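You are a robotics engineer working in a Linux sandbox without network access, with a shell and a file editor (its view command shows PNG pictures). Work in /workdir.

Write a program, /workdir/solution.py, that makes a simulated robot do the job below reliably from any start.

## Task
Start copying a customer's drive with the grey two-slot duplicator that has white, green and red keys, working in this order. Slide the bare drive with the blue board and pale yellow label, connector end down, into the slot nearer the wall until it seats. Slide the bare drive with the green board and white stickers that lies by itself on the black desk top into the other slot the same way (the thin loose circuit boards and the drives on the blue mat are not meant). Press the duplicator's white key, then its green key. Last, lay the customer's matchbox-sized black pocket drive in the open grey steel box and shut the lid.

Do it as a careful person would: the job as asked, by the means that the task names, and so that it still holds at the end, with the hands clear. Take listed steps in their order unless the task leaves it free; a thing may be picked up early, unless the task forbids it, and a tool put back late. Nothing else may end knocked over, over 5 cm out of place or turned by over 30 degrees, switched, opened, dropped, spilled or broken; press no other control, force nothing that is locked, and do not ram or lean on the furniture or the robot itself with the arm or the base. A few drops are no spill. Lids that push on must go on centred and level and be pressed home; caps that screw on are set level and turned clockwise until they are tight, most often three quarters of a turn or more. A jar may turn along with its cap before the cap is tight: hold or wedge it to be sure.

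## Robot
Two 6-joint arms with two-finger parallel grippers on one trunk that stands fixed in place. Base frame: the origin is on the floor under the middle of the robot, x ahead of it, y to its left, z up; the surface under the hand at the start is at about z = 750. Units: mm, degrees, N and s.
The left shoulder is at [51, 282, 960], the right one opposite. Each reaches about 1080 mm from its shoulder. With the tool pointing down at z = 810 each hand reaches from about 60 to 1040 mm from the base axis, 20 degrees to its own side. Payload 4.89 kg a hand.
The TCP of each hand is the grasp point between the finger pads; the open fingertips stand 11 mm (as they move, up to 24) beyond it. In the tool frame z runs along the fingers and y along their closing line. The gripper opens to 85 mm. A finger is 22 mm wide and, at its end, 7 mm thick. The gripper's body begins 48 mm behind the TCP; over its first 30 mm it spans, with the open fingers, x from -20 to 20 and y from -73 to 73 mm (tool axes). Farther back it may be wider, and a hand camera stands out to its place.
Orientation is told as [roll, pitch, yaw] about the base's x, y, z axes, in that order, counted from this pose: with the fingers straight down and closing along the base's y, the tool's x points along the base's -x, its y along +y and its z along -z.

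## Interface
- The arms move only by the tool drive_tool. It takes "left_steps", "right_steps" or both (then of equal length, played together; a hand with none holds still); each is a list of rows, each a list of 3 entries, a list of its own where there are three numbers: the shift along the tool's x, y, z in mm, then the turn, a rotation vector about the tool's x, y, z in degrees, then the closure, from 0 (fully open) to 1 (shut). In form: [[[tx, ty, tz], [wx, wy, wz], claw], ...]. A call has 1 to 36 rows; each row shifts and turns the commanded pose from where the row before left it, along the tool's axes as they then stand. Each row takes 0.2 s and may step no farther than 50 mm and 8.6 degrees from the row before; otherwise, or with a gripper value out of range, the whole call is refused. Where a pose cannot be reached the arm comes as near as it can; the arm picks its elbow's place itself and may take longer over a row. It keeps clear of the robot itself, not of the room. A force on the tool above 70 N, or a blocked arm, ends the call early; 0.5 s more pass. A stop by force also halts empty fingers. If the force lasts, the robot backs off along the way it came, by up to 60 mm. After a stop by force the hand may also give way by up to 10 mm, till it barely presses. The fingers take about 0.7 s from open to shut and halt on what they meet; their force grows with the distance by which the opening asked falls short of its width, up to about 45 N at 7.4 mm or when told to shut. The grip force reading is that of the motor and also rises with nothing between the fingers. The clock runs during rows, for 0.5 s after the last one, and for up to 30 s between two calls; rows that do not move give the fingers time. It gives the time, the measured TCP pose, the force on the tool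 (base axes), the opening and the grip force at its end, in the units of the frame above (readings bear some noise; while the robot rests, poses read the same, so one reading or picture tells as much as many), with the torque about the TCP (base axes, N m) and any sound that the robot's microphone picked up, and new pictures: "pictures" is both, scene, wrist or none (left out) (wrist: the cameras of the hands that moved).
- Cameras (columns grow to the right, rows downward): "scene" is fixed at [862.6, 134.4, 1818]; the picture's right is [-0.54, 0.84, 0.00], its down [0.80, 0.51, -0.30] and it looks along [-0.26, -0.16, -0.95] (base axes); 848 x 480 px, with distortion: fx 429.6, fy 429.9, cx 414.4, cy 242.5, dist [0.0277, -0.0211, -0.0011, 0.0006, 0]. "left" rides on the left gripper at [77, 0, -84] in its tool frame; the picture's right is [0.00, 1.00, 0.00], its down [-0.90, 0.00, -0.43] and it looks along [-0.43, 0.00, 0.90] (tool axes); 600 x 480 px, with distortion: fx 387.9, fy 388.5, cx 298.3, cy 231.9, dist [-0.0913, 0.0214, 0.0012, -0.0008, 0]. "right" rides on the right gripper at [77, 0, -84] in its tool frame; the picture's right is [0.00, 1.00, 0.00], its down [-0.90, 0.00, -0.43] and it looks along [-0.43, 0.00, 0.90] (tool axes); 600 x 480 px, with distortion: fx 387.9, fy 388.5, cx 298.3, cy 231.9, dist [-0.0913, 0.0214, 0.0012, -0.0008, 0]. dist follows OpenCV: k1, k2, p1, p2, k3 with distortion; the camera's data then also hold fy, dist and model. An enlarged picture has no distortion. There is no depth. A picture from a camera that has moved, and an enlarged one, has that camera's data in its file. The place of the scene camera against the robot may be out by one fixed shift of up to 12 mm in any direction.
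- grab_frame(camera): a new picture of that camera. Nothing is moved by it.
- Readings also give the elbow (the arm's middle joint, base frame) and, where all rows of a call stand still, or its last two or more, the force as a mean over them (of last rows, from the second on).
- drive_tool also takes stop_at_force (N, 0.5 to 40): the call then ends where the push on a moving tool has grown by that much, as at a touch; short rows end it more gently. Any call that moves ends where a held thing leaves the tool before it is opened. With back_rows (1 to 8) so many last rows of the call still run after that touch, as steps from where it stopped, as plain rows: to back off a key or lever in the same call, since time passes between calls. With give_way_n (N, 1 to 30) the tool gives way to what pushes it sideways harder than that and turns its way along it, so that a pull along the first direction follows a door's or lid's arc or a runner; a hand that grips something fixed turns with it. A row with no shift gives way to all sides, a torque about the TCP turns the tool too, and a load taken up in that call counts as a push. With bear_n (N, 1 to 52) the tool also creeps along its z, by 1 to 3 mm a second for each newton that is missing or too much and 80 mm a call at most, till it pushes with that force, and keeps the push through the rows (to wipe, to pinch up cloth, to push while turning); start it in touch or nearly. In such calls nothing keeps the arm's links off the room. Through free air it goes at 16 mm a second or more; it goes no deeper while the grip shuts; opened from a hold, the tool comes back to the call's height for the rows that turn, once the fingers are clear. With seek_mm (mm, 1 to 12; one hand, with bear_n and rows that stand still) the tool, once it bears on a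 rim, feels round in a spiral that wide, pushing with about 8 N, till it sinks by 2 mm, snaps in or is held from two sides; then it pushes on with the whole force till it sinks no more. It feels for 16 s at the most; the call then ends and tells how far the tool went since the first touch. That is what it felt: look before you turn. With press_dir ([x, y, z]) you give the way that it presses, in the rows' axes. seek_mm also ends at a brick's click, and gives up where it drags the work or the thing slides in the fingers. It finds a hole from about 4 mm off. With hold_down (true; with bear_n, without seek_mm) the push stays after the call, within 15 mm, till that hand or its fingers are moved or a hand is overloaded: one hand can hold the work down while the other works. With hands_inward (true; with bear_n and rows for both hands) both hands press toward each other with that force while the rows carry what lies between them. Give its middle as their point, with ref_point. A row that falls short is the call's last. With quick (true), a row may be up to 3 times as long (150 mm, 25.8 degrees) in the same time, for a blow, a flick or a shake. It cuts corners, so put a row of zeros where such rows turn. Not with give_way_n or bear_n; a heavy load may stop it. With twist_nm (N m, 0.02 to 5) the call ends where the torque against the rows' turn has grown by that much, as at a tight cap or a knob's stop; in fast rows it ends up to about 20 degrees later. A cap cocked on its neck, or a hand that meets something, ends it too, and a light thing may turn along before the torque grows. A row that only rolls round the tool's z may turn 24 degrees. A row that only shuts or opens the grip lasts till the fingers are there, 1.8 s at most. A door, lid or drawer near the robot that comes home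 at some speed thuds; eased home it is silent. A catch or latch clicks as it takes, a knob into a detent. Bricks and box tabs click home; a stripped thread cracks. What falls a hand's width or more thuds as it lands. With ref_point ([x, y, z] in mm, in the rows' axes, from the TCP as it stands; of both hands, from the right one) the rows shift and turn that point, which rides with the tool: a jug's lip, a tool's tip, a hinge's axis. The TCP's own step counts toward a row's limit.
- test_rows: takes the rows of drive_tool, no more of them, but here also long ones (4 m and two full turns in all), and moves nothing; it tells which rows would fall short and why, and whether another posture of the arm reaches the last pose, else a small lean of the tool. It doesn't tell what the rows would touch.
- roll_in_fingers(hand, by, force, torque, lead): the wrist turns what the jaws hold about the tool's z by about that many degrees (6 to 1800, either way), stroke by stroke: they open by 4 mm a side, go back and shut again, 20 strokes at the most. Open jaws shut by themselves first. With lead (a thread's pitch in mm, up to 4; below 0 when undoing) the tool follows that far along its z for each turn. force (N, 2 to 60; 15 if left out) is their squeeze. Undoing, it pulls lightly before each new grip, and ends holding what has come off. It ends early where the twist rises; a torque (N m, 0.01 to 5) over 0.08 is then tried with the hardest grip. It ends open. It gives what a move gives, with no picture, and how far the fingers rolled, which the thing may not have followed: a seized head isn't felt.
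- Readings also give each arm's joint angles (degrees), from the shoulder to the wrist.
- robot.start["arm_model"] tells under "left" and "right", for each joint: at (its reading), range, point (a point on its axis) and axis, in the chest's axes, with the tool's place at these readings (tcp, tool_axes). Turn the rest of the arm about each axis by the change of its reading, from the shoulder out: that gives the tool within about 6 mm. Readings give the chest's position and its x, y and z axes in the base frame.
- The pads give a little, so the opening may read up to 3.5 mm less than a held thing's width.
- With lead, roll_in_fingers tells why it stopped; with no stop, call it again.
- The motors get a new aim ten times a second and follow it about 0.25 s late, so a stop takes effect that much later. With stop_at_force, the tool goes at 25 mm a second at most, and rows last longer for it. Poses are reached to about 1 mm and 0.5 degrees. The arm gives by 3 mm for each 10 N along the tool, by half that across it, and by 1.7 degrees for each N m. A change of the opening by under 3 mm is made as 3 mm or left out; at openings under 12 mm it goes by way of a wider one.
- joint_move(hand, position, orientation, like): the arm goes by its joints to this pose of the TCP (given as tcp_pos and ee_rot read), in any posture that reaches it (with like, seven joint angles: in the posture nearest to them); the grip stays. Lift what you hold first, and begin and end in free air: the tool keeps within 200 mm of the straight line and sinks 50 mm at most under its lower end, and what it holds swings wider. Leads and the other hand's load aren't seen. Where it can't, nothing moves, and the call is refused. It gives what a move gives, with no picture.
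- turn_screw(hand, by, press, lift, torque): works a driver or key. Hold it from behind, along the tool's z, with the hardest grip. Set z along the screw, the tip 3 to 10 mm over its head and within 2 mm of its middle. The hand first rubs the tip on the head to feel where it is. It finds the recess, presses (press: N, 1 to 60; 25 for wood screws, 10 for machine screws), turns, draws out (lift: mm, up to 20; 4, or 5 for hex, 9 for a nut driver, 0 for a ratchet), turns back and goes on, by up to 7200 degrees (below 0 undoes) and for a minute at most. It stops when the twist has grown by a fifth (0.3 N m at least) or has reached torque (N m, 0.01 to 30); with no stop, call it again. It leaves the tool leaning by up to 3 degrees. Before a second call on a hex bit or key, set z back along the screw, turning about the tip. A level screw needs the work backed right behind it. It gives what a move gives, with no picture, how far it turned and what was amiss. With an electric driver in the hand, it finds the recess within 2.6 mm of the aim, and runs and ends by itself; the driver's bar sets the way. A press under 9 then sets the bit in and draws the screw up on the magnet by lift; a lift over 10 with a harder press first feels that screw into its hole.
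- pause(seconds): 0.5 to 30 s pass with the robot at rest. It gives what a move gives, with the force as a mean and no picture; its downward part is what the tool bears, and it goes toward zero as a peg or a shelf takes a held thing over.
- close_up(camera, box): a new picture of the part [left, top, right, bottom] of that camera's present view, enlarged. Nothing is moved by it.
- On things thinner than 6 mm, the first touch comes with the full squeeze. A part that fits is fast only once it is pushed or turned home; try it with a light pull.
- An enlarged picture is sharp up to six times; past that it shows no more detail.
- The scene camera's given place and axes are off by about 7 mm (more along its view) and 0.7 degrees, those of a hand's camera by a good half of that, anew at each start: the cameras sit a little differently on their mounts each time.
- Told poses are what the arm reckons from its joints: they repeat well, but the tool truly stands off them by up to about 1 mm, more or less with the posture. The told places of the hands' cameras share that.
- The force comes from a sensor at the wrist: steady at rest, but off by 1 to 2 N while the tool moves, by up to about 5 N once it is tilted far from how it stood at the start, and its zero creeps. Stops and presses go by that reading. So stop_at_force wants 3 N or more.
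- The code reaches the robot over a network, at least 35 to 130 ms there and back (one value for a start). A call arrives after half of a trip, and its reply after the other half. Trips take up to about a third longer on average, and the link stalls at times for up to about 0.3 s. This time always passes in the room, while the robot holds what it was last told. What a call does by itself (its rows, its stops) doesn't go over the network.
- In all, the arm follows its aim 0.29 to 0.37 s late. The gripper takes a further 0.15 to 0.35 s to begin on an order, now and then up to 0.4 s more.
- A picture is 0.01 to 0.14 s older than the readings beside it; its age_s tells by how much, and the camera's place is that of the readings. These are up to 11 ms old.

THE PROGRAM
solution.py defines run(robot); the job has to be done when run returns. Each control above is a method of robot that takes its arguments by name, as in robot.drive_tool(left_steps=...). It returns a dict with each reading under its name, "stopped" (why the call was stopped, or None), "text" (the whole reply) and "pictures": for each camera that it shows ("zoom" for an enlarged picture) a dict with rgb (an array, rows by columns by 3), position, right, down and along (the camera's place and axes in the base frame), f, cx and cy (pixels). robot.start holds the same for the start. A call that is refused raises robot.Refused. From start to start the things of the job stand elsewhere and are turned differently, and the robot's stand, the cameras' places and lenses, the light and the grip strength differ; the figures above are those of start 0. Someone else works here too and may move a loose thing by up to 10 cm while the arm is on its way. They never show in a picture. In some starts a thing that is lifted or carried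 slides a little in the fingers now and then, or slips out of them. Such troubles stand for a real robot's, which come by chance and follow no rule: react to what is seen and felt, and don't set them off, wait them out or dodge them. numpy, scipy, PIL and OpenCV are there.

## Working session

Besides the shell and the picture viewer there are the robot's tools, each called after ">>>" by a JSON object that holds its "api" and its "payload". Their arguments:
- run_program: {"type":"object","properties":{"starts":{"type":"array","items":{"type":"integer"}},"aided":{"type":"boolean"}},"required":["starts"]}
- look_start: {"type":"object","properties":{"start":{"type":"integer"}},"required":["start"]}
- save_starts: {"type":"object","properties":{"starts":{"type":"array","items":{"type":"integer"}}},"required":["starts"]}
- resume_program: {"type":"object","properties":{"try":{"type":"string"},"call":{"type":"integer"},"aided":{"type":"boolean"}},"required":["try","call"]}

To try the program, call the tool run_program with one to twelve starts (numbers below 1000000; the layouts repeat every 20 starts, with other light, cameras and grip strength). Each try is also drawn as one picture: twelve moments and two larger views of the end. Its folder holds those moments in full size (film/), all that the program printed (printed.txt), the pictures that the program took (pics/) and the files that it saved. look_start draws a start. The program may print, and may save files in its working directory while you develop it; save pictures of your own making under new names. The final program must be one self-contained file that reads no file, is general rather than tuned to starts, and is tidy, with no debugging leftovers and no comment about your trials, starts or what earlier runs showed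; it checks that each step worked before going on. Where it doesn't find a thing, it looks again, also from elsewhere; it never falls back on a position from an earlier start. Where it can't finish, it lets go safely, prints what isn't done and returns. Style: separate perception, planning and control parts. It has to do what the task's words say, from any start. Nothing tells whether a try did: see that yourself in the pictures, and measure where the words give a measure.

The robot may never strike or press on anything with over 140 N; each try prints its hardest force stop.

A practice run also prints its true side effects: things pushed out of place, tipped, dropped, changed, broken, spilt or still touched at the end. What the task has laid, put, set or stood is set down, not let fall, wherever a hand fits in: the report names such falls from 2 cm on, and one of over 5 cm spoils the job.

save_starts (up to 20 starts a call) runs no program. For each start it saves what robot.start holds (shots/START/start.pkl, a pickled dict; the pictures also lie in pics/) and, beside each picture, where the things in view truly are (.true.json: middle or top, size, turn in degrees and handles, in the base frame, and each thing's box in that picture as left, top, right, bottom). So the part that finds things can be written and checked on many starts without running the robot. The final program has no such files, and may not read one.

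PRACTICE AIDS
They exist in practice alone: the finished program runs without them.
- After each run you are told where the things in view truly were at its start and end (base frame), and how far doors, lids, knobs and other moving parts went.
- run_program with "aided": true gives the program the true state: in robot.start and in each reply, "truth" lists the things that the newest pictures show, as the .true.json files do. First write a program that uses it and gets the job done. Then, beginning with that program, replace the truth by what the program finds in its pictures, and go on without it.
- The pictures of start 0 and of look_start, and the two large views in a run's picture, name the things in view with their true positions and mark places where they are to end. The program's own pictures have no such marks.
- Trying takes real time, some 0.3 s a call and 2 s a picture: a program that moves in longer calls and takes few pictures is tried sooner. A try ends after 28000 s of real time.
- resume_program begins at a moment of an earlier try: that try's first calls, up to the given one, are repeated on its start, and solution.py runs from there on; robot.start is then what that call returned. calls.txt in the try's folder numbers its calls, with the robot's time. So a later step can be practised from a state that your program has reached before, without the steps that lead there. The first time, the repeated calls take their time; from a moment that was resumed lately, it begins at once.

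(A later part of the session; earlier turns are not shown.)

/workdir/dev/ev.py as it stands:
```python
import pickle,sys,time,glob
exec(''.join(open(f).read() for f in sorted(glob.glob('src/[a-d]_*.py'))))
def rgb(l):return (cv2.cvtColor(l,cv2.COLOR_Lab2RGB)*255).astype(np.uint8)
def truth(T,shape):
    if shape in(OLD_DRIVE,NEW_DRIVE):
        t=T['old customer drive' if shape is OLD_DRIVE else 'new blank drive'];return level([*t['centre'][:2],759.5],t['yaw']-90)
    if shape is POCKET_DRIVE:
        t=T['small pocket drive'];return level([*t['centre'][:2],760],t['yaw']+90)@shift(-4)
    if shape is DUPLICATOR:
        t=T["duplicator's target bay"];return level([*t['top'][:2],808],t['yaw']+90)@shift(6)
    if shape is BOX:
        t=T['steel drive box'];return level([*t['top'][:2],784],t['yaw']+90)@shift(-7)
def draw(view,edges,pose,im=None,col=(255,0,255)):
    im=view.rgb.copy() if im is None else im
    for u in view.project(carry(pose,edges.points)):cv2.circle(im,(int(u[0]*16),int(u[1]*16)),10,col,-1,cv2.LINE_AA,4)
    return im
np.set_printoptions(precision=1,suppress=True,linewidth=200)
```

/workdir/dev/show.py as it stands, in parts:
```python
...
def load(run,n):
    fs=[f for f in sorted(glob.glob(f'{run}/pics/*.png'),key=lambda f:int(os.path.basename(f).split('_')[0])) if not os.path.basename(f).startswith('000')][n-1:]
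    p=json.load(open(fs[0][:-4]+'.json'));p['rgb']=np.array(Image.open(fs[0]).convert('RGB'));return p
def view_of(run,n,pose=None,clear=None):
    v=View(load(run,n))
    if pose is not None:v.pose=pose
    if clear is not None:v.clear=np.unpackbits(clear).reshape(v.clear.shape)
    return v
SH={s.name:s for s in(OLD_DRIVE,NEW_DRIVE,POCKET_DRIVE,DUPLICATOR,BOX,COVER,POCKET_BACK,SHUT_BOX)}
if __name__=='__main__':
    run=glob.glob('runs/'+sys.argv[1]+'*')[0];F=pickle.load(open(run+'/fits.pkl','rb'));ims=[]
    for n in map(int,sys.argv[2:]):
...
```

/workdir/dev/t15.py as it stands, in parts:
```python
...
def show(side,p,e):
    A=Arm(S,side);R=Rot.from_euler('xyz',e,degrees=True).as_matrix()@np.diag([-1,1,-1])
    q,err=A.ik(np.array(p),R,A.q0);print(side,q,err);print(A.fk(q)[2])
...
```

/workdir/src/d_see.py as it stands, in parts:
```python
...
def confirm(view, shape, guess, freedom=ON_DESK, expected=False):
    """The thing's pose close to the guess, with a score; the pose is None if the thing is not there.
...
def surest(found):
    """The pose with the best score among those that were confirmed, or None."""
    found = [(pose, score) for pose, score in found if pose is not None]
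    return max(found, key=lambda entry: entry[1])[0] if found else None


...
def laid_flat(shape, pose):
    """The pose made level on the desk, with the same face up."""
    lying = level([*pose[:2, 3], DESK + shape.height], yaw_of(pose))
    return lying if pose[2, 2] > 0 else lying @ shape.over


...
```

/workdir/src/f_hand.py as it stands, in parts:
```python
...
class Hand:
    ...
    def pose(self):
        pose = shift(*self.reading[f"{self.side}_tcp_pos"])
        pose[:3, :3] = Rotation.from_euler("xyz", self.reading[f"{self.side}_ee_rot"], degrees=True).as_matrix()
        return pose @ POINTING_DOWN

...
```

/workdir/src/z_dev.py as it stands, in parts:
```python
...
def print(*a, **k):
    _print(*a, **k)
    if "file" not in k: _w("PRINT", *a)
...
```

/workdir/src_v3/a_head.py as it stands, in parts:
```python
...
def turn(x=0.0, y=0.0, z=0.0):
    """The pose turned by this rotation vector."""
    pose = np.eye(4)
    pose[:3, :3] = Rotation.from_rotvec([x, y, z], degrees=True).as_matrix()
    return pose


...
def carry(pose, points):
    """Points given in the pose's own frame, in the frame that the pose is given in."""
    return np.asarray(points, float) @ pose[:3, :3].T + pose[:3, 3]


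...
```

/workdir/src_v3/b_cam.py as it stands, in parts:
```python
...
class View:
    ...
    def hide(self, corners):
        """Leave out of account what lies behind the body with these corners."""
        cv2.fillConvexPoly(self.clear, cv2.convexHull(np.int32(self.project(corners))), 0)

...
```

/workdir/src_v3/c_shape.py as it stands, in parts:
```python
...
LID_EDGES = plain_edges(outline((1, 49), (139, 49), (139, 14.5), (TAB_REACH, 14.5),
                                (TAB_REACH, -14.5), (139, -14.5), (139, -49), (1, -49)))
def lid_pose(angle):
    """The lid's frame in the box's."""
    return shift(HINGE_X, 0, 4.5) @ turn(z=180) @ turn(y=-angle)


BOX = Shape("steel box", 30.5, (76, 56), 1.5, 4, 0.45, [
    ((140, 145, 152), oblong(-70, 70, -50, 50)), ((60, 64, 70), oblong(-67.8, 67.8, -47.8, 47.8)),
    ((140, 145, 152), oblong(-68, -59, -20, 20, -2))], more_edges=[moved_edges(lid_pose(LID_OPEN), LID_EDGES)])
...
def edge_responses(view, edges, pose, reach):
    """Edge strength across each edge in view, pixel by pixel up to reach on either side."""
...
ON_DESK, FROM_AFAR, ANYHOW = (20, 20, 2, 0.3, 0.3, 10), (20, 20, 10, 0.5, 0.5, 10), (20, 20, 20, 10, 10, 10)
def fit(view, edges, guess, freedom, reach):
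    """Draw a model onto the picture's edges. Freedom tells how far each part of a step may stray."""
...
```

```bash
cd /workdir; awk '/sees_box_shut|shut_lid/{g=1} g' runs/027_start118/log.txt | cut -c1-220 | head -50
```

```text
#204 t381 r open_to<shut_lid n3 [ 423.   -29.9 1035.6] [  0.    0.2 -12. ] F [-0.3 -0.  -0.2] gap 35.6 j6 44.4 
#206 t382 r move<set_out<shut_lid n2 [ 396.3  -10.2 1000. ] [  4.6  -0.1 -12. ] F [ 0.  -0.2  0.8] gap 35.6 j6 46.7 
#207 t383 r move<shut_lid n1 [395.6 -12.8 976.1] [  4.8  -0.1 -12. ] F [-0.7  0.1  0.6] gap 35.6 j6 46.4 
     has_moved -> False
#209 t388 r feel<shut_lid n16 [396.  -10.1 944.3] [  4.9  -0.2 -12. ] F [0.  0.4 0.3] gap 35.6 j6 46.6 
#210 t396 r feel<shut_lid n36 [ 370.6 -130.6  863.1] [ 34.9  -0.1 -11.7] F [-1.3  0.7  0.6] gap 35.6 j6 18.8 
#211 t398 r feel<shut_lid n10 [ 369.  -141.4  824. ] [ 34.9   0.  -11.7] F [-1.   1.   0.3] gap 35.6 j6 16.3 
#212 t401 r move<shut_lid n12 [ 367.1 -142.8  806.3] [ 35.3   0.3 -12.2] F [-1.   1.4  0.7] gap 35.6 j6 16.4 
#213 t405 r move<shut_lid n16 [ 366.8 -154.9  807.6] [ 35.    0.  -12.2] F [-1.7  1.  -0.1] gap 35.6 j6 13.6 
#214 t407 r move<shut_lid n5 [ 363.9 -160.2  857.1] [ 35.   -0.1 -11.7] F [-2.5  0.7 -0.5] gap 35.6 j6 11.7 
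#216 t408 r move<set_out<rise n4 [ 363.6 -160.3  999.8] [ 34.9  -0.1 -11.7] F [-1.6  1.1 -0.4] gap 35.6 j6 11.7 
#218 t410 r move<set_out<look_at_box n5 [ 424.2  -29.  1034.9] [ -0.1   0.2 -11.7] F [-0.2 -0.2 -0.5] gap 35.6 j6 44.2 
PRINT Setback while trying to shut the lid: the lid is not shut
#221 t414 r move<set_out<look_at_box n1 [ 424.4  -30.1 1035.9] [  0.2  -0.1 -12.2] F [ 0.2 -0.1 -0.6] gap 35.6 j6 44.6 
#224 t418 r move<set_out<look_at_box n1 [ 423.   -29.8 1035.8] [ -0.1   0.2 -11.7] F [ 0.3 -0.4  0. ] gap 35.6 j6 44.2 
    p50 steel box OK like 0.57 sup 0.90 shown 1.00 err [-1.7  0.1 -0.8  0.  -0.2  0. ]
    p50 steel box OK like 0.51 sup 0.78 shown 0.96 err [  -1.6    0.1   -0.8    0.    -0.  -179.9]
    p50 steel box OK like 0.51 sup 0.78 shown 0.96 err [  -1.6    0.1   -0.8    0.    -0.  -179.9]
    p50 steel box OK like 0.57 sup 0.90 shown 1.00 err [-1.7  0.1 -0.8  0.  -0.2  0. ]
     lid_angle -> 86.5
#226 t422 r open_to<shut_lid n3 [ 423.1  -29.8 1035.9] [ -0.1   0.2 -11.7] F [ 0.   0.1 -0.5] gap 35.6 j6 44.2 
#228 t424 r move<set_out<shut_lid n2 [395.9  -8.8 999.7] [  3.9  -0.3 -11.9] F [-0.3 -0.3 -0.1] gap 35.6 j6 46.9 
#229 t424 r move<shut_lid n1 [397.3  -9.6 976.7] [  4.3   0.1 -12.3] F [-0.8  0.5  0.1] gap 35.6 j6 47.0 
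     has_moved -> False
#231 t429 r feel<shut_lid n16 [396.3  -9.  944.7] [  4.1   0.2 -11.8] F [-0.2  0.3  0.1] gap 35.6 j6 46.6 
#232 t437 r feel<shut_lid n36 [ 370.1 -130.   863.3] [ 35.2   0.  -11.9] F [-1.9  0.9  0.5] gap 35.6 j6 19.0 
#233 t440 r feel<shut_lid n10 [ 367.9 -141.8  823.5] [ 35.2   0.  -11.9] F [-1.9  1.1  0.9] gap 35.6 j6 16.3 
#234 t443 r move<shut_lid n12 [ 367.5 -141.6  806.4] [ 34.8  -0.3 -11.9] F [-1.5  0.3  0.5] gap 35.6 j6 16.6 
#235 t447 r move<shut_lid n18 [ 366.9 -154.1  806.8] [ 34.9   0.2 -11.9] F [-1.3  1.5  0.5] gap 35.6 j6 13.5 
#236 t449 r move<shut_lid n6 [ 364.2 -160.8  856.2] [ 35.    0.1 -12. ] F [-1.7  0.5 -0.5] gap 35.6 j6 11.8 
#238 t451 r move<set_out<rise n4 [ 364.2 -161.   999.8] [ 35.   0. -12.] F [-1.5  1.6 -0.4] gap 35.6 j6 11.9 
#240 t452 r move<set_out<look_at_box n5 [ 423.7  -29.3 1035.2] [  0.   -0.2 -12. ] F [-0.5 -0.1 -0.7] gap 35.6 j6 44.6 
PRINT Setback while trying to shut the lid: the lid is not shut
#243 t456 r move<set_out<look_at_box n1 [ 423.9  -29.5 1035.4] [ -0.3   0.1 -12. ] F [ 0.2 -0.1 -0.3] gap 35.6 j6 44.6 
#246 t460 r move<set_out<look_at_box n1 [ 424.3  -30.4 1035.5] [  0.4   0.1 -12. ] F [-0.1  0.2 -0.3] gap 35.6 j6 44.2 
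    p54 steel box OK like 0.55 sup 0.87 shown 1.00 err [-1.3  0.3 -0.7  0.  -0.2 -0.1]
    p54 steel box OK like 0.49 sup 0.76 shown 0.95 err [ -1.2   0.4  -0.9  -0.    0.  180. ]
    p54 steel box OK like 0.49 sup 0.76 shown 0.95 err [ -1.2   0.4  -0.9  -0.    0.  180. ]
    p54 steel box OK like 0.55 sup 0.87 shown 1.00 err [-1.3  0.3 -0.7  0.  -0.2 -0.1]
     lid_angle -> 85.5
#248 t465 r open_to<shut_lid n3 [ 424.2  -30.4 1035.4] [  0.4   0.1 -12. ] F [-0.1 -0.  -0.2] gap 35.6 j6 44.2 
#250 t466 r move<set_out<shut_lid n2 [ 395.2  -10.2 1000.9] [  4.3   0.2 -12.1] F [-0.5  0.3  0.6] gap 35.6 j6 46.7 
#251 t467 r move<shut_lid n1 [396.4 -12.  976.2] [  4.8  -0.1 -12.1] F [-0.3  0.7  0.4] gap 35.6 j6 46.4 
     has_moved -> False
#253 t472 r feel<shut_lid n16 [397.   -9.4 944.5] [  4.7  -0.1 -12.1] F [-0.6 -0.5  0.3] gap 35.6 j6 46.7 
#254 t480 r feel<shut_lid n36 [ 370.4 -129.6  862.4] [ 35.    0.3 -11.8] F [-0.7  0.9  0.9] gap 35.6 j6 19.0 
#255 t482 r feel<shut_lid n10 [ 368.8 -140.9  823. ] [ 35.    0.3 -11.8] F [-0.5  0.7  0.7] gap 35.6 j6 16.4 
#256 t485 r move<shut_lid n11 [ 368.5 -140.8  806.6] [ 35.   -0.4 -12.2] F [-2.1  0.4  0.4] gap 35.6 j6 17.2 
#257 t490 r move<shut_lid n18 [ 364.4 -156.4  806.6] [ 35.4   0.  -12.3] F [-1.4  0.7  0.1] gap 35.6 j6 13.1 
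#258 t492 r move<shut_lid n6 [ 365.4 -159.4  856.9] [ 34.8  -0.1 -11.8] F [-1.5  1.2  0. ] gap 35.6 j6 12.2 
```

```bash
cd /workdir; awk '/^#232 /{g=1} g' runs/027_start116/log.txt | cut -c1-220 | sed -n 4,40p; python dev/show.py 027_start118 50 ; cp pics/a.png pics/b.png; python dev/show.py 027_start116 48 49 50 53 54 55
```

```text
#234 t538 r feel<touch_down<grip n6 [ 731.4 -114.6  781. ] [ 0.  -0.3 28.4] F [0.1 0.2 0.4] gap 44.0 j6 -14.4 
#235 t541 r feel<touch_down<grip n19 [ 731.8 -114.7  772.8] [ 0.2 -0.1 28.4] F [0.1 0.2 0.9] gap 44.4 j6 -14.5 STOP in row 13 (right hand): the force on the tool change
#236 t542 r move<grip<_grip n1 [ 730.2 -114.3  776.9] [ 0.1  0.  28.4] F [-0.1  0.   0.1] gap 44.0 j6 -14.4 
#237 t543 r move<grip<_grip n1 [ 731.2 -115.3  776. ] [ 0.1  0.  28.4] F [-0.1  0.   0.4] gap 44.0 j6 -14.5 
#238 t546 r grip<_grip<take n5 [ 731.2 -115.3  776. ] [ 0.1  0.  28.4] F [-0.1  0.   0.5] gap 29.6 j6 -14.5 
#239 t547 r move<take<stow_pocket_drive n3 [ 731.  -115.3  787.6] [ 0.1 -0.1 28.4] F [0.  0.1 0. ] gap 29.6 j6 -14.5 
#240 test  row 7, 8, 9, 10, 11, 12, 13 (row 7: joint 6 at its end (1 is at the shoulder); sh
#241 test  row 4, 5, 6, 7, 8, 9, 10, 11, 12 (row 4: joint 6 at its end (1 is at the shoulder
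#243 t553 r move<set_out<stow_pocket_drive n24 [365.9  -6.7 824.8] [-0.2  0.5 28.4] F [-0.2  0.3  0.3] gap 20.1 j6 10.0 STOP in row 24 (right hand): the held thing left the tool
#244 t554 r give_up_load<move<set_out n4 [365.9  -6.6 824.9] [-0.1  0.5 28.4] F [-0.3 -0.1  0.2] gap 20.1 j6 10.0 
#245 t556 r open_to<let_go<give_up_load n3 [365.9  -6.5 824.9] [-0.1  0.5 28.4] F [-0.3 -0.1  0.2] gap 44.4 j6 10.0 
#246 t558 r move<let_go<give_up_load n5 [366.4  -6.3 869.7] [-0.1  0.4 28.4] F [ 0.   0.  -0.3] gap 44.4 j6 10.0 
PRINT Setback while trying to lay the pocket drive in the box: the pocket drive slipped out of the fingers
#248 t560 r move<set_out<rise n4 [ 366.2   -6.1 1000.4] [-0.1  0.4 28.4] F [-0.1  0.2  0. ] gap 44.4 j6 10.0 
#250 t562 r move<set_out<look_at_box n7 [ 419.7   16.4 1035. ] [ 0.1  0.3 83.2] F [-0.4  0.   0.3] gap 44.0 j6 -46.4 
    p53 steel box OK like 0.74 sup 0.90 shown 1.00 err [-0.3  2.2 -0.7 -0.  -0.2  0.2]
    p53 steel box OK like 0.65 sup 0.77 shown 0.96 err [  -0.2    2.1   -0.7    0.     0.  -179.9]
    p53 steel box OK like 0.65 sup 0.77 shown 0.96 err [  -0.2    2.1   -0.7    0.     0.  -179.9]
    p53 steel box OK like 0.74 sup 0.90 shown 1.00 err [-0.3  2.2 -0.7 -0.  -0.2  0.2]
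     lid_angle -> 109.5
     holds_pocket_drive -> False
#253 t569 r move<set_out<survey n11 [349.1  -6.3 999.6] [ 0.2 13.9  0.2] F [0.2 0.3 0.7] gap 44.0 j6 34.6 
#256 t602 r move<set_out<survey n7 [ 245.1 -125.   999.9] [  0.2 -15.   44.7] F [-0.2  0.2  0.3] gap 44.0 j6 -11.4 
#259 t637 r move<set_out<survey n12 [244.9 113.3 999.9] [ -0.1 -15.4 -44.7] F [-0.6 -0.3 -0.5] gap 44.0 j6 108.8 
#262 t672 r move<set_out<park n15 [ 418.8 -420.4 1118.2] [0.5 0.2 0. ] F [-0.2  0.2  0.1] gap 44.0 j6 -22.3 
#267 t696 r move<set_out<survey n13 [718.7 -60.9 998.3] [-0.2 -0.1  0. ] F [-0.3 -0.7  0.3] gap 44.0 j6 18.4 
#270 t730 r move<set_out<survey n6 [718.  139.4 999.7] [-0.2 -0.2 -0.1] F [-0.3 -0.2  0.3] gap 44.0 j6 31.6 
#273 t762 r move<set_out<survey n4 [834.8  49.7 999. ] [ -0.2 -14.1  -0.1] F [-0.7  0.1  0.2] gap 44.0 j6 23.8 
#276 t796 r move<set_out<survey n9 [ 518.3 -120.9  999.7] [ 0.1 -0.3  0.1] F [-0.1  0.3  0.1] gap 44.0 j6 18.9 
#279 t829 r move<set_out<survey n7 [517.9 119.9 999.9] [-0.1  0.2  0.1] F [-0.5  0.3  0.5] gap 44.0 j6 38.7 
#282 t863 r move<set_out<survey n7 [ 374.1 -119.5 1000.6] [ 0.2 12.   0.1] F [-1.   0.6  0.4] gap 44.0 j6 22.4 
#285 t896 r move<set_out<survey n6 [374.3 100.  999.3] [-0.2 12.1  0.1] F [-0.6  0.4  0.5] gap 44.0 j6 42.1 
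PRINT Setback while trying to lay the pocket drive in the box: the pocket drive was not found
#288 t930 r move<set_out<look_at_box n11 [ 419.5   16.8 1035.9] [-0.4 -0.1 83. ] F [-0.6  0.4 -0.1] gap 44.0 j6 -46.1 
    p67 steel box OK like 0.75 sup 0.89 shown 1.00 err [-0.3  2.2 -0.9 -0.1 -0.2  0.1]
    p67 steel box OK like 0.65 sup 0.75 shown 0.96 err [  -0.2    2.1   -1.     0.    -0.  -180. ]
    p67 steel box OK like 0.65 sup 0.75 shown 0.96 err [  -0.2    2.1   -1.     0.    -0.  -180. ]
```

View /workdir/pics/b.png

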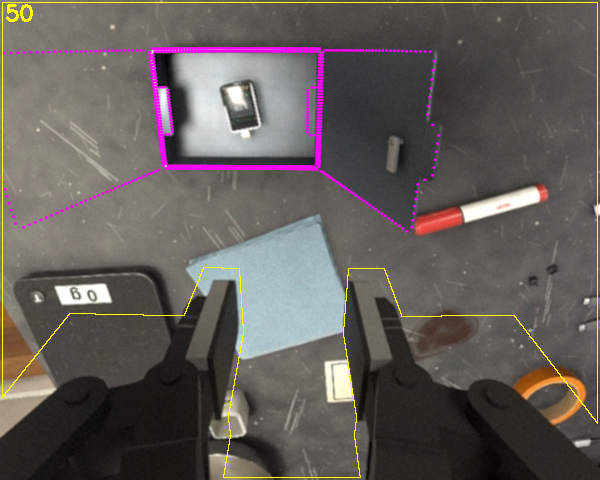

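View /workdir/pics/a.png

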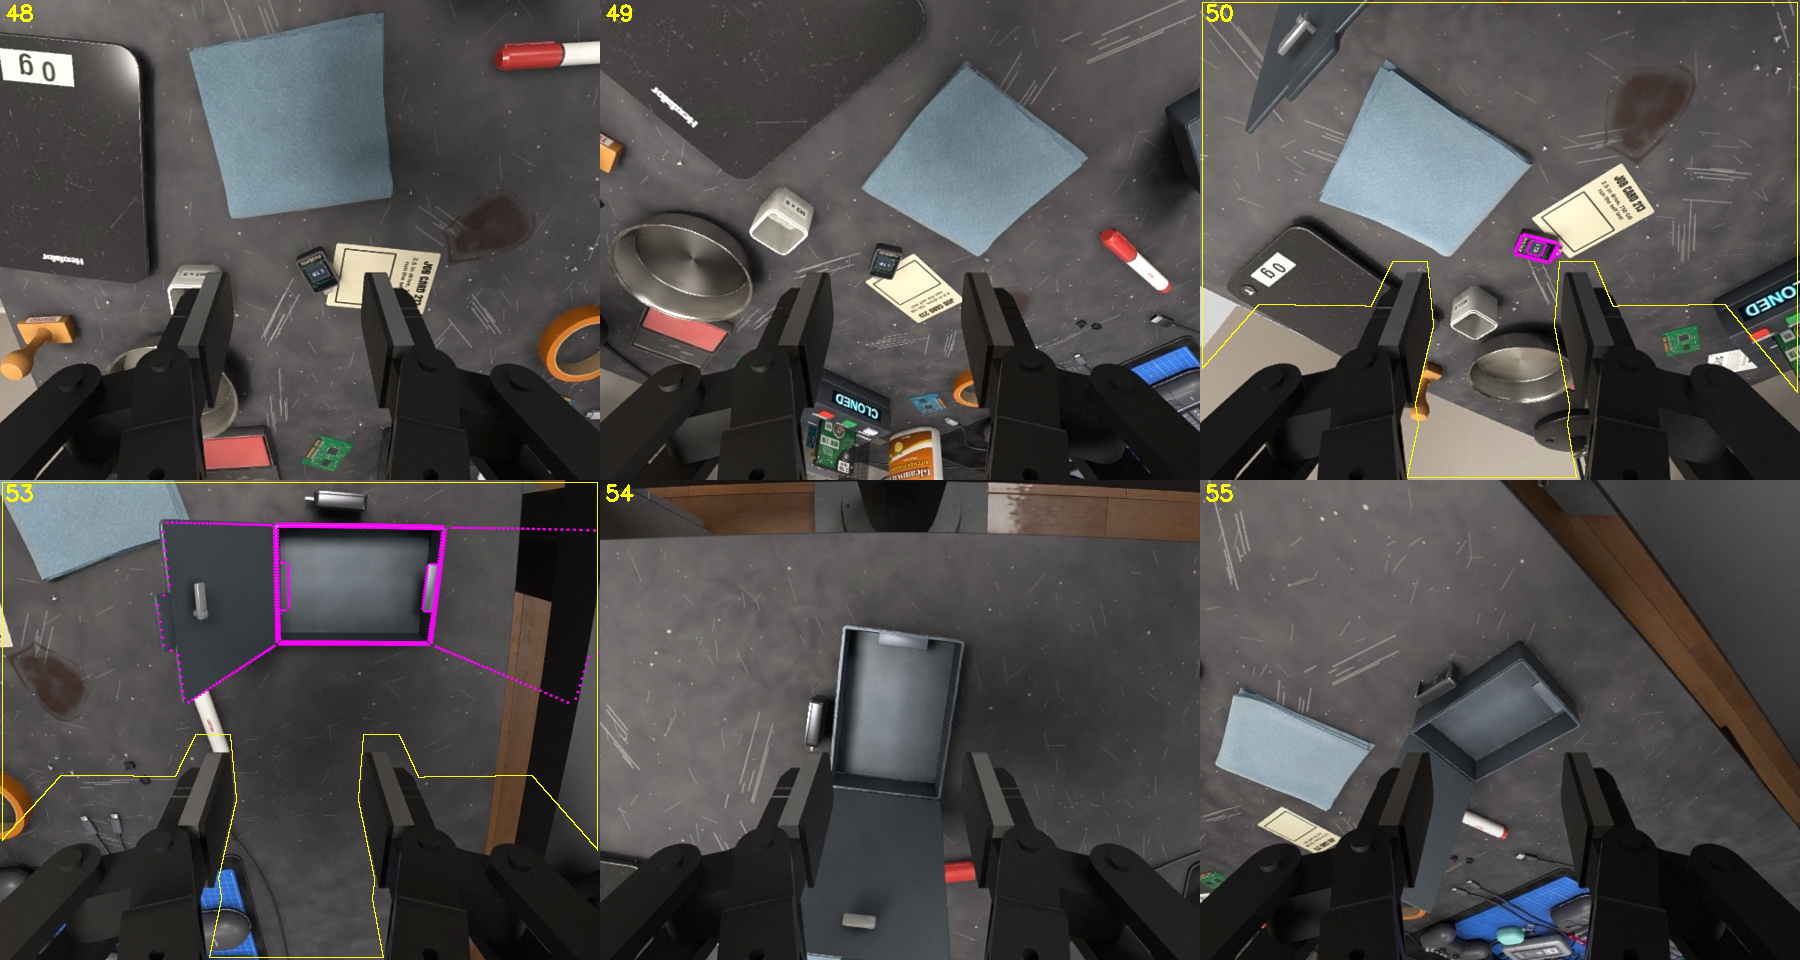

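```bash
cd /workdir; sed -n 180,187p runs/027_start116/calls.txt | cut -c1-300; for f in runs/0{17,18,25,26,27}_*/log.txt; do awk -v F=$f '/ grip<_grip<take n5/{split($2,a,"t");t0=a[2]} /DROP/{skip=1} /left the tool/ && !/gap 0.0 j6.*XX/{split($2,a,"t"); if(!skip) print F, a[2]-t0, substr($0,1,190); skip=0}' $f; done
```

```text
180 355.1 s drive_tool
181 356.1 s drive_tool
182 358.2 s drive_tool
183 359.6 s drive_tool
184 359.8 s test_rows
185 362.2 s drive_tool
186 363.8 s drive_tool
187 365.6 s drive_tool
runs/017_start101/log.txt 105 #67 t105 l move<set_out<slide_in n31 [841.7  49.1 861.8] [  42.6    9.7 -100.8] F [-0.5 -1.9  1.7] gap 26.5 j6 -89.5 STOP stopped in row 14 (left hand): the held thing left the tool; the com
runs/017_start101/log.txt 210 #140 t210 l move<set_out<slide_in n31 [794.3  60.  870. ] [ 43.  -25.7 -65.1] F [-0.6 -2.4  1.3] gap 43.9 j6 -40.3 STOP stopped in row 22 (left hand): the held thing left the tool; the comma
runs/017_start104/log.txt 92 #56 t92 l move<set_out<slide_in n31 [840.5  49.7 859.1] [  35.2   23.  -118.5] F [ 0.  -0.6 -1.3] gap 25.9 j6 -110.5 STOP stopped in row 10 (left hand): the held thing left the tool; the com
runs/017_start104/log.txt 352 #249 t352 r move<set_out<stow_pocket_drive n20 [ 665.3 -135.7 1000.3] [ 0.3 -0.1 -8.3] F [ 0.5  0.  -0.1] gap 0.0 j6 21.8 STOP stopped in row 8 (right hand): the held thing left the tool; th
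runs/018_start105/log.txt 199 #114 t199 l move<swing_drive<slide_in n36 [784.1  59.3 819.2] [  0.9  12.8 -68.1] F [ 0.  -0.1 -1. ] gap 0.0 j6 -47.5 STOP stopped in row 23 (left hand): the held thing left the tool; the co
runs/018_start112/log.txt 160 #100 t160 l move<swing_drive<slide_in n36 [705.1  78.8 803.6] [   0.4   29.8 -152.4] F [-0.5  0.4 -1.2] gap 29.4 j6 -131.8 STOP stopped in row 6 (left hand): the held thing left the tool; th
runs/018_start112/log.txt 532 #339 t532 r move<close_in<stow_pocket_drive n4 [375.  -43.9 907.1] [ 0.1  0.  53.1] F [0.9 0.1 1.1] gap 0.0 j6 -19.0 STOP stopped in row 4 (right hand): the held thing left the tool; the com
runs/018_start124/log.txt 223 #129 t223 l move<slide_in<load_drive n4 [978.5  49.4 902.5] [  1.  -55.1  -0.4] F [-1.2 -1.7  2.7] gap 51.9 j6 10.3 STOP stopped in row 4 (left hand): the held thing left the tool; the comma
runs/025_start110/log.txt 66 #99 t188 l move<grip<_grip n1 [681.1 140.3 766.7] [  0.   34.8 179.8] F [0.5 0.6 2. ] gap 81.6 j6 -166.8 STOP in row 1 (left hand): the held thing left the tool; 
runs/025_start110/log.txt 98 #122 t220 l move<grip<_grip n1 [689.8 140.  768.5] [-0.2  0.4 -0.1] F [-0.2  0.1  0.4] gap 81.2 j6 12.6 STOP in row 1 (left hand): the held thing left the tool; 
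runs/026_start200/log.txt 23 #116 t216 l move<set_out<rise n3 [996.1  45.3 969.9] [  0.5 -55.7   0.1] F [ 0.4  1.6 -1. ] gap 0.0 j6 10.4 STOP in row 3 (left hand): the held thing left the tool; 
runs/026_start203/log.txt 14 #63 t135 l move<fetch_drive<load_drive n15 [889.8  49.8 888.5] [  0.4 -47.4  -0.4] F [-2.4  0.5  1.7] gap 17.2 j6 13.1 STOP in row 9 (left hand): the held thing left the tool; 
runs/027_start105/log.txt 5 #103 t203 l move<set_out<swing_drive n36 [745.6  66.6 810.2] [   0.7   20.6 -109.8] F [ 0.1 -1.   0.3] gap 60.0 j6 -86.2 STOP in row 16 (left hand): the held thing left the tool;
runs/027_start112/log.txt 9 #96 t177 l move<set_out<swing_drive n36 [835.9  50.4 827.1] [ 1.   1.5 -8.5] F [-0.3 -0.2  0.1] gap 60.2 j6 8.2 STOP in row 36 (left hand): the held thing left the tool;
runs/027_start114/log.txt 15 #100 t209 l move<fetch_drive<load_drive n14 [996.7  51.3 883.4] [ -0.6 -53.3   0.9] F [ 0.7 -0.4  0.9] gap 60.0 j6 11.0 STOP in row 14 (left hand): the held thing left the tool;
runs/027_start114/log.txt 16 #101 t210 l give_up_load<move<fetch_drive n4 [996.7  51.3 883.2] [ -0.6 -53.3   0.9] F [ 0.7 -0.4  0.7] gap 60.0 j6 11.0 STOP in row 1 (left hand): the held thing left the tool; 
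runs/027_start116/log.txt 4 #185 t362 r move<set_out<stow_pocket_drive n31 [ 704.5 -134.9  823.1] [-0.2  0.  -0.3] F [ 0.3 -0.1 -0.2] gap 20.4 j6 13.3 STOP in row 10 (right hand): the held thing left the tool
runs/027_start116/log.txt 3 #210 t422 r move<set_out<stow_pocket_drive n25 [ 689.3 -133.8  823.6] [-0.4 -0.2 -0.1] F [ 0.3 -0.1 -0.2] gap 20.1 j6 13.5 STOP in row 5 (right hand): the held thing left the tool;
runs/027_start116/log.txt 7 #243 t553 r move<set_out<stow_pocket_drive n24 [365.9  -6.7 824.8] [-0.2  0.5 28.4] F [-0.2  0.3  0.3] gap 20.1 j6 10.0 STOP in row 24 (right hand): the held thing left the tool
```

```bash
cd /workdir; cat > dev/t21.py <<'E'
import sys; sys.argv=sys.argv[:1]
exec(open('dev/show.py').read().split("if __name__")[0])
for run in sorted(glob.glob('runs/02[57]_*')+glob.glob('runs/018_*')):
    if not os.path.exists(run+'/fits.pkl'): continue
    F=pickle.load(open(run+'/fits.pkl','rb')); seen=set(); out=[]
    for e in F:
        if e[1]=='steel box' and e[0] not in seen and e[0]>25 and len(e)>5 and len(seen)<3:
            try: v=view_of(run,e[0],e[5],e[4])
            except Exception: continue
            if v.pose[2,3]>1500: continue
            seen.add(e[0]); box=laid_flat(BOX,e[3])
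            def strength(angle):
                shown, _, _, responses = edge_responses(v, LID_EDGES, box @ lid_pose(angle), 2)
                return np.mean(shown * np.minimum(responses.max(axis=1), 8))
            A=np.arange(98,120,.5);B=np.arange(70,98,.5)
            a=max(A,key=strength);b=max(B,key=strength)
            sup=lambda a:fit(v, LID_EDGES, box @ lid_pose(a), [2, 2, 2, 0.5, 1, 0.5], reach=2.0).support
            out.append(f"p{e[0]} {a} s{strength(a):.1f} u{sup(a):.2f} | {b} s{strength(b):.1f} u{sup(b):.2f} | 102 u{sup(102):.2f}")
    print(run[5:],' ;; '.join(out[:2]))
E
python dev/t21.py
```

```text
018_start102 p40 110.5 s2.1 u0.08 | 75.0 s3.2 u0.17 | 102 u0.08 ;; p45 112.0 s1.0 u0.18 | 71.0 s1.7 u0.09 | 102 u0.00
018_start105 p48 119.5 s4.0 u0.31 | 91.0 s4.5 u0.50 | 102 u0.38 ;; p49 103.5 s4.5 u0.49 | 97.5 s3.7 u0.23 | 102 u0.40
018_start106 p40 115.0 s3.1 u0.13 | 88.5 s2.2 u0.13 | 102 u0.10 ;; p41 108.5 s3.1 u0.44 | 94.0 s2.3 u0.06 | 102 u0.16
018_start108 p38 109.5 s6.0 u0.91 | 85.0 s3.1 u0.16 | 102 u0.28 ;; p45 111.5 s2.5 u0.71 | 71.0 s2.5 u0.14 | 102 u0.36
018_start110 p40 114.0 s2.4 u0.16 | 88.0 s4.5 u0.30 | 102 u0.04 ;; p41 108.5 s4.5 u0.55 | 95.0 s3.1 u0.37 | 102 u0.45
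018_start112 p51 103.5 s0.9 u0.27 | 71.0 s1.0 u0.02 | 102 u0.16 ;; p52 110.5 s5.2 u0.56 | 85.5 s4.1 u0.47 | 102 u0.38
018_start121 p44 103.5 s4.5 u0.42 | 70.0 s3.2 u0.19 | 102 u0.27 ;; p45 110.5 s5.2 u0.61 | 70.0 s3.7 u0.55 | 102 u0.38
018_start124 
025_start110 p49 110.0 s7.1 u0.64 | 96.0 s2.7 u0.11 | 102 u0.17 ;; p54 109.5 s7.3 u0.82 | 86.0 s4.7 u0.50 | 102 u0.42
025_start121 p42 109.5 s4.5 u0.52 | 87.0 s4.6 u0.44 | 102 u0.26 ;; p47 110.5 s6.7 u0.77 | 86.5 s5.3 u0.55 | 102 u0.47
027_start101 p37 110.0 s4.4 u0.50 | 87.5 s3.0 u0.06 | 102 u0.22 ;; p45 110.5 s5.6 u0.49 | 86.5 s5.2 u0.56 | 102 u0.43
027_start104 p36 109.5 s7.6 u0.95 | 84.5 s4.4 u0.40 | 102 u0.38 ;; p41 111.0 s7.0 u0.52 | 87.0 s5.0 u0.55 | 102 u0.47
027_start105 p45 110.0 s5.6 u0.61 | 83.0 s4.6 u0.51 | 102 u0.41 ;; p50 110.5 s7.0 u0.53 | 84.5 s4.8 u0.49 | 102 u0.42
027_start112 p51 102.5 s0.8 u0.14 | 70.0 s1.0 u0.04 | 102 u0.09 ;; p52 110.5 s5.9 u0.49 | 86.0 s4.7 u0.41 | 102 u0.47
027_start114 p36 110.0 s4.9 u0.42 | 81.5 s3.9 u0.40 | 102 u0.22 ;; p44 110.5 s6.2 u0.46 | 86.5 s5.7 u0.58 | 102 u0.37
027_start115 p37 109.5 s5.9 u0.75 | 84.5 s3.3 u0.39 | 102 u0.19 ;; p38 109.5 s7.7 u0.96 | 86.5 s4.7 u0.30 | 102 u0.39
027_start116 p36 110.0 s7.0 u0.61 | 84.0 s4.8 u0.52 | 102 u0.43 ;; p43 109.5 s6.9 u0.77 | 85.5 s4.5 u0.41 | 102 u0.47
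027_start117 p47 109.5 s7.8 u0.91 | 77.0 s4.1 u0.34 | 102 u0.23 ;; p55 109.5 s7.8 u0.97 | 85.5 s5.4 u0.38 | 102 u0.37
027_start118 p36 111.0 s3.9 u0.37 | 83.5 s4.2 u0.43 | 102 u0.18 ;; p44 109.5 s4.6 u0.61 | 86.0 s5.0 u0.52 | 102 u0.11
```

```bash
cd /workdir; cat > dev/t21.py <<'E'
import sys; sys.argv=sys.argv[:1]
exec(open('dev/show.py').read().split("if __name__")[0])
import re
for run in sorted(glob.glob('runs/02[57]_*')):
    F=pickle.load(open(run+'/fits.pkl','rb')); out=[]
    L=open(run+'/log.txt').read().split('\n')
    ps=[int(L[i-1].split()[0][1:]) for i,l in enumerate(L) if 'lid_angle' in l and 'steel box' in L[i-1]][:4]
    for n in ps:
        E=[e for e in F if e[0]==n and e[1]=='steel box']
        v=view_of(run,n,E[0][5],E[0][4])
        box=laid_flat(BOX,surest(confirm(v,BOX,e[3],ON_DESK,True) for e in E))
        v.hide(carry(box,BOX.corners*[1.06,1.08,1]))
        def strength(angle,box=box):
            shown, _, _, responses = edge_responses(v, LID_EDGES, box @ lid_pose(angle), 2)
            return np.mean(shown * np.minimum(responses.max(axis=1), 6))
        A=np.arange(70,120,.5);S=np.array([strength(a) for a in A]);a=A[S.argmax()]
        o=np.where(np.abs(A-110)>5,S,0)
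        out.append(f"{a} s{S.max():.1f} (2nd {A[o.argmax()]} {o.max():.1f}) flip {max(strength(b,box@turn(z=180)) for b in (108,110,112)):.1f}")
    print(run[-3:],' ; '.join(out))
E
python dev/t21.py
```

```text
110 110.5 s5.3 (2nd 103.0 2.8) flip 0.9 ; 109.5 s5.5 (2nd 104.5 3.3) flip 1.0 ; 109.5 s5.6 (2nd 102.5 3.3) flip 0.9
121 110.0 s3.9 (2nd 118.0 2.4) flip 1.1 ; 110.5 s5.2 (2nd 101.5 3.4) flip 1.1 ; 111.0 s5.1 (2nd 101.0 3.2) flip 1.1
101 109.5 s3.8 (2nd 102.0 2.2) flip 0.8 ; 110.5 s4.4 (2nd 100.0 2.9) flip 1.0 ; 111.0 s4.5 (2nd 101.0 3.0) flip 1.0
104 110.5 s5.7 (2nd 104.0 3.2) flip 1.1 ; 111.0 s5.2 (2nd 103.0 3.3) flip 0.9 ; 111.0 s5.3 (2nd 104.5 3.4) flip 0.9
105 111.0 s4.5 (2nd 102.0 2.9) flip 1.0 ; 110.5 s5.5 (2nd 99.0 3.5) flip 0.7 ; 110.0 s5.4 (2nd 99.0 3.4) flip 0.7
112 110.5 s5.1 (2nd 115.5 3.0) flip 0.8 ; 110.5 s4.6 (2nd 115.5 2.7) flip 0.8 ; 111.0 s4.9 (2nd 115.5 2.8) flip 0.9
114 110.0 s4.1 (2nd 99.5 2.4) flip 1.2 ; 110.5 s4.8 (2nd 99.5 3.1) flip 1.1 ; 110.5 s4.8 (2nd 99.5 3.1) flip 1.1
115 110.0 s4.4 (2nd 101.5 2.4) flip 0.7 ; 110.0 s5.7 (2nd 102.5 3.9) flip 1.0 ; 111.0 s5.7 (2nd 104.5 3.7) flip 0.8 ; 111.0 s5.7 (2nd 104.5 3.8) flip 0.7
116 110.0 s5.3 (2nd 101.5 3.5) flip 1.4 ; 109.5 s5.2 (2nd 102.5 3.4) flip 1.1 ; 109.5 s5.3 (2nd 102.5 3.4) flip 1.2 ; 109.5 s5.2 (2nd 102.5 3.3) flip 1.1
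117 110.0 s5.8 (2nd 104.5 4.0) flip 1.3 ; 110.5 s5.7 (2nd 102.5 3.8) flip 1.3 ; 109.5 s5.7 (2nd 101.5 3.9) flip 1.4
118 110.5 s3.2 (2nd 101.5 2.0) flip 1.5 ; 109.5 s4.0 (2nd 115.5 1.9) flip 1.0 ; 110.0 s4.1 (2nd 115.5 1.9) flip 1.1 ; 110.0 s4.1 (2nd 115.5 2.0) flip 1.0
```

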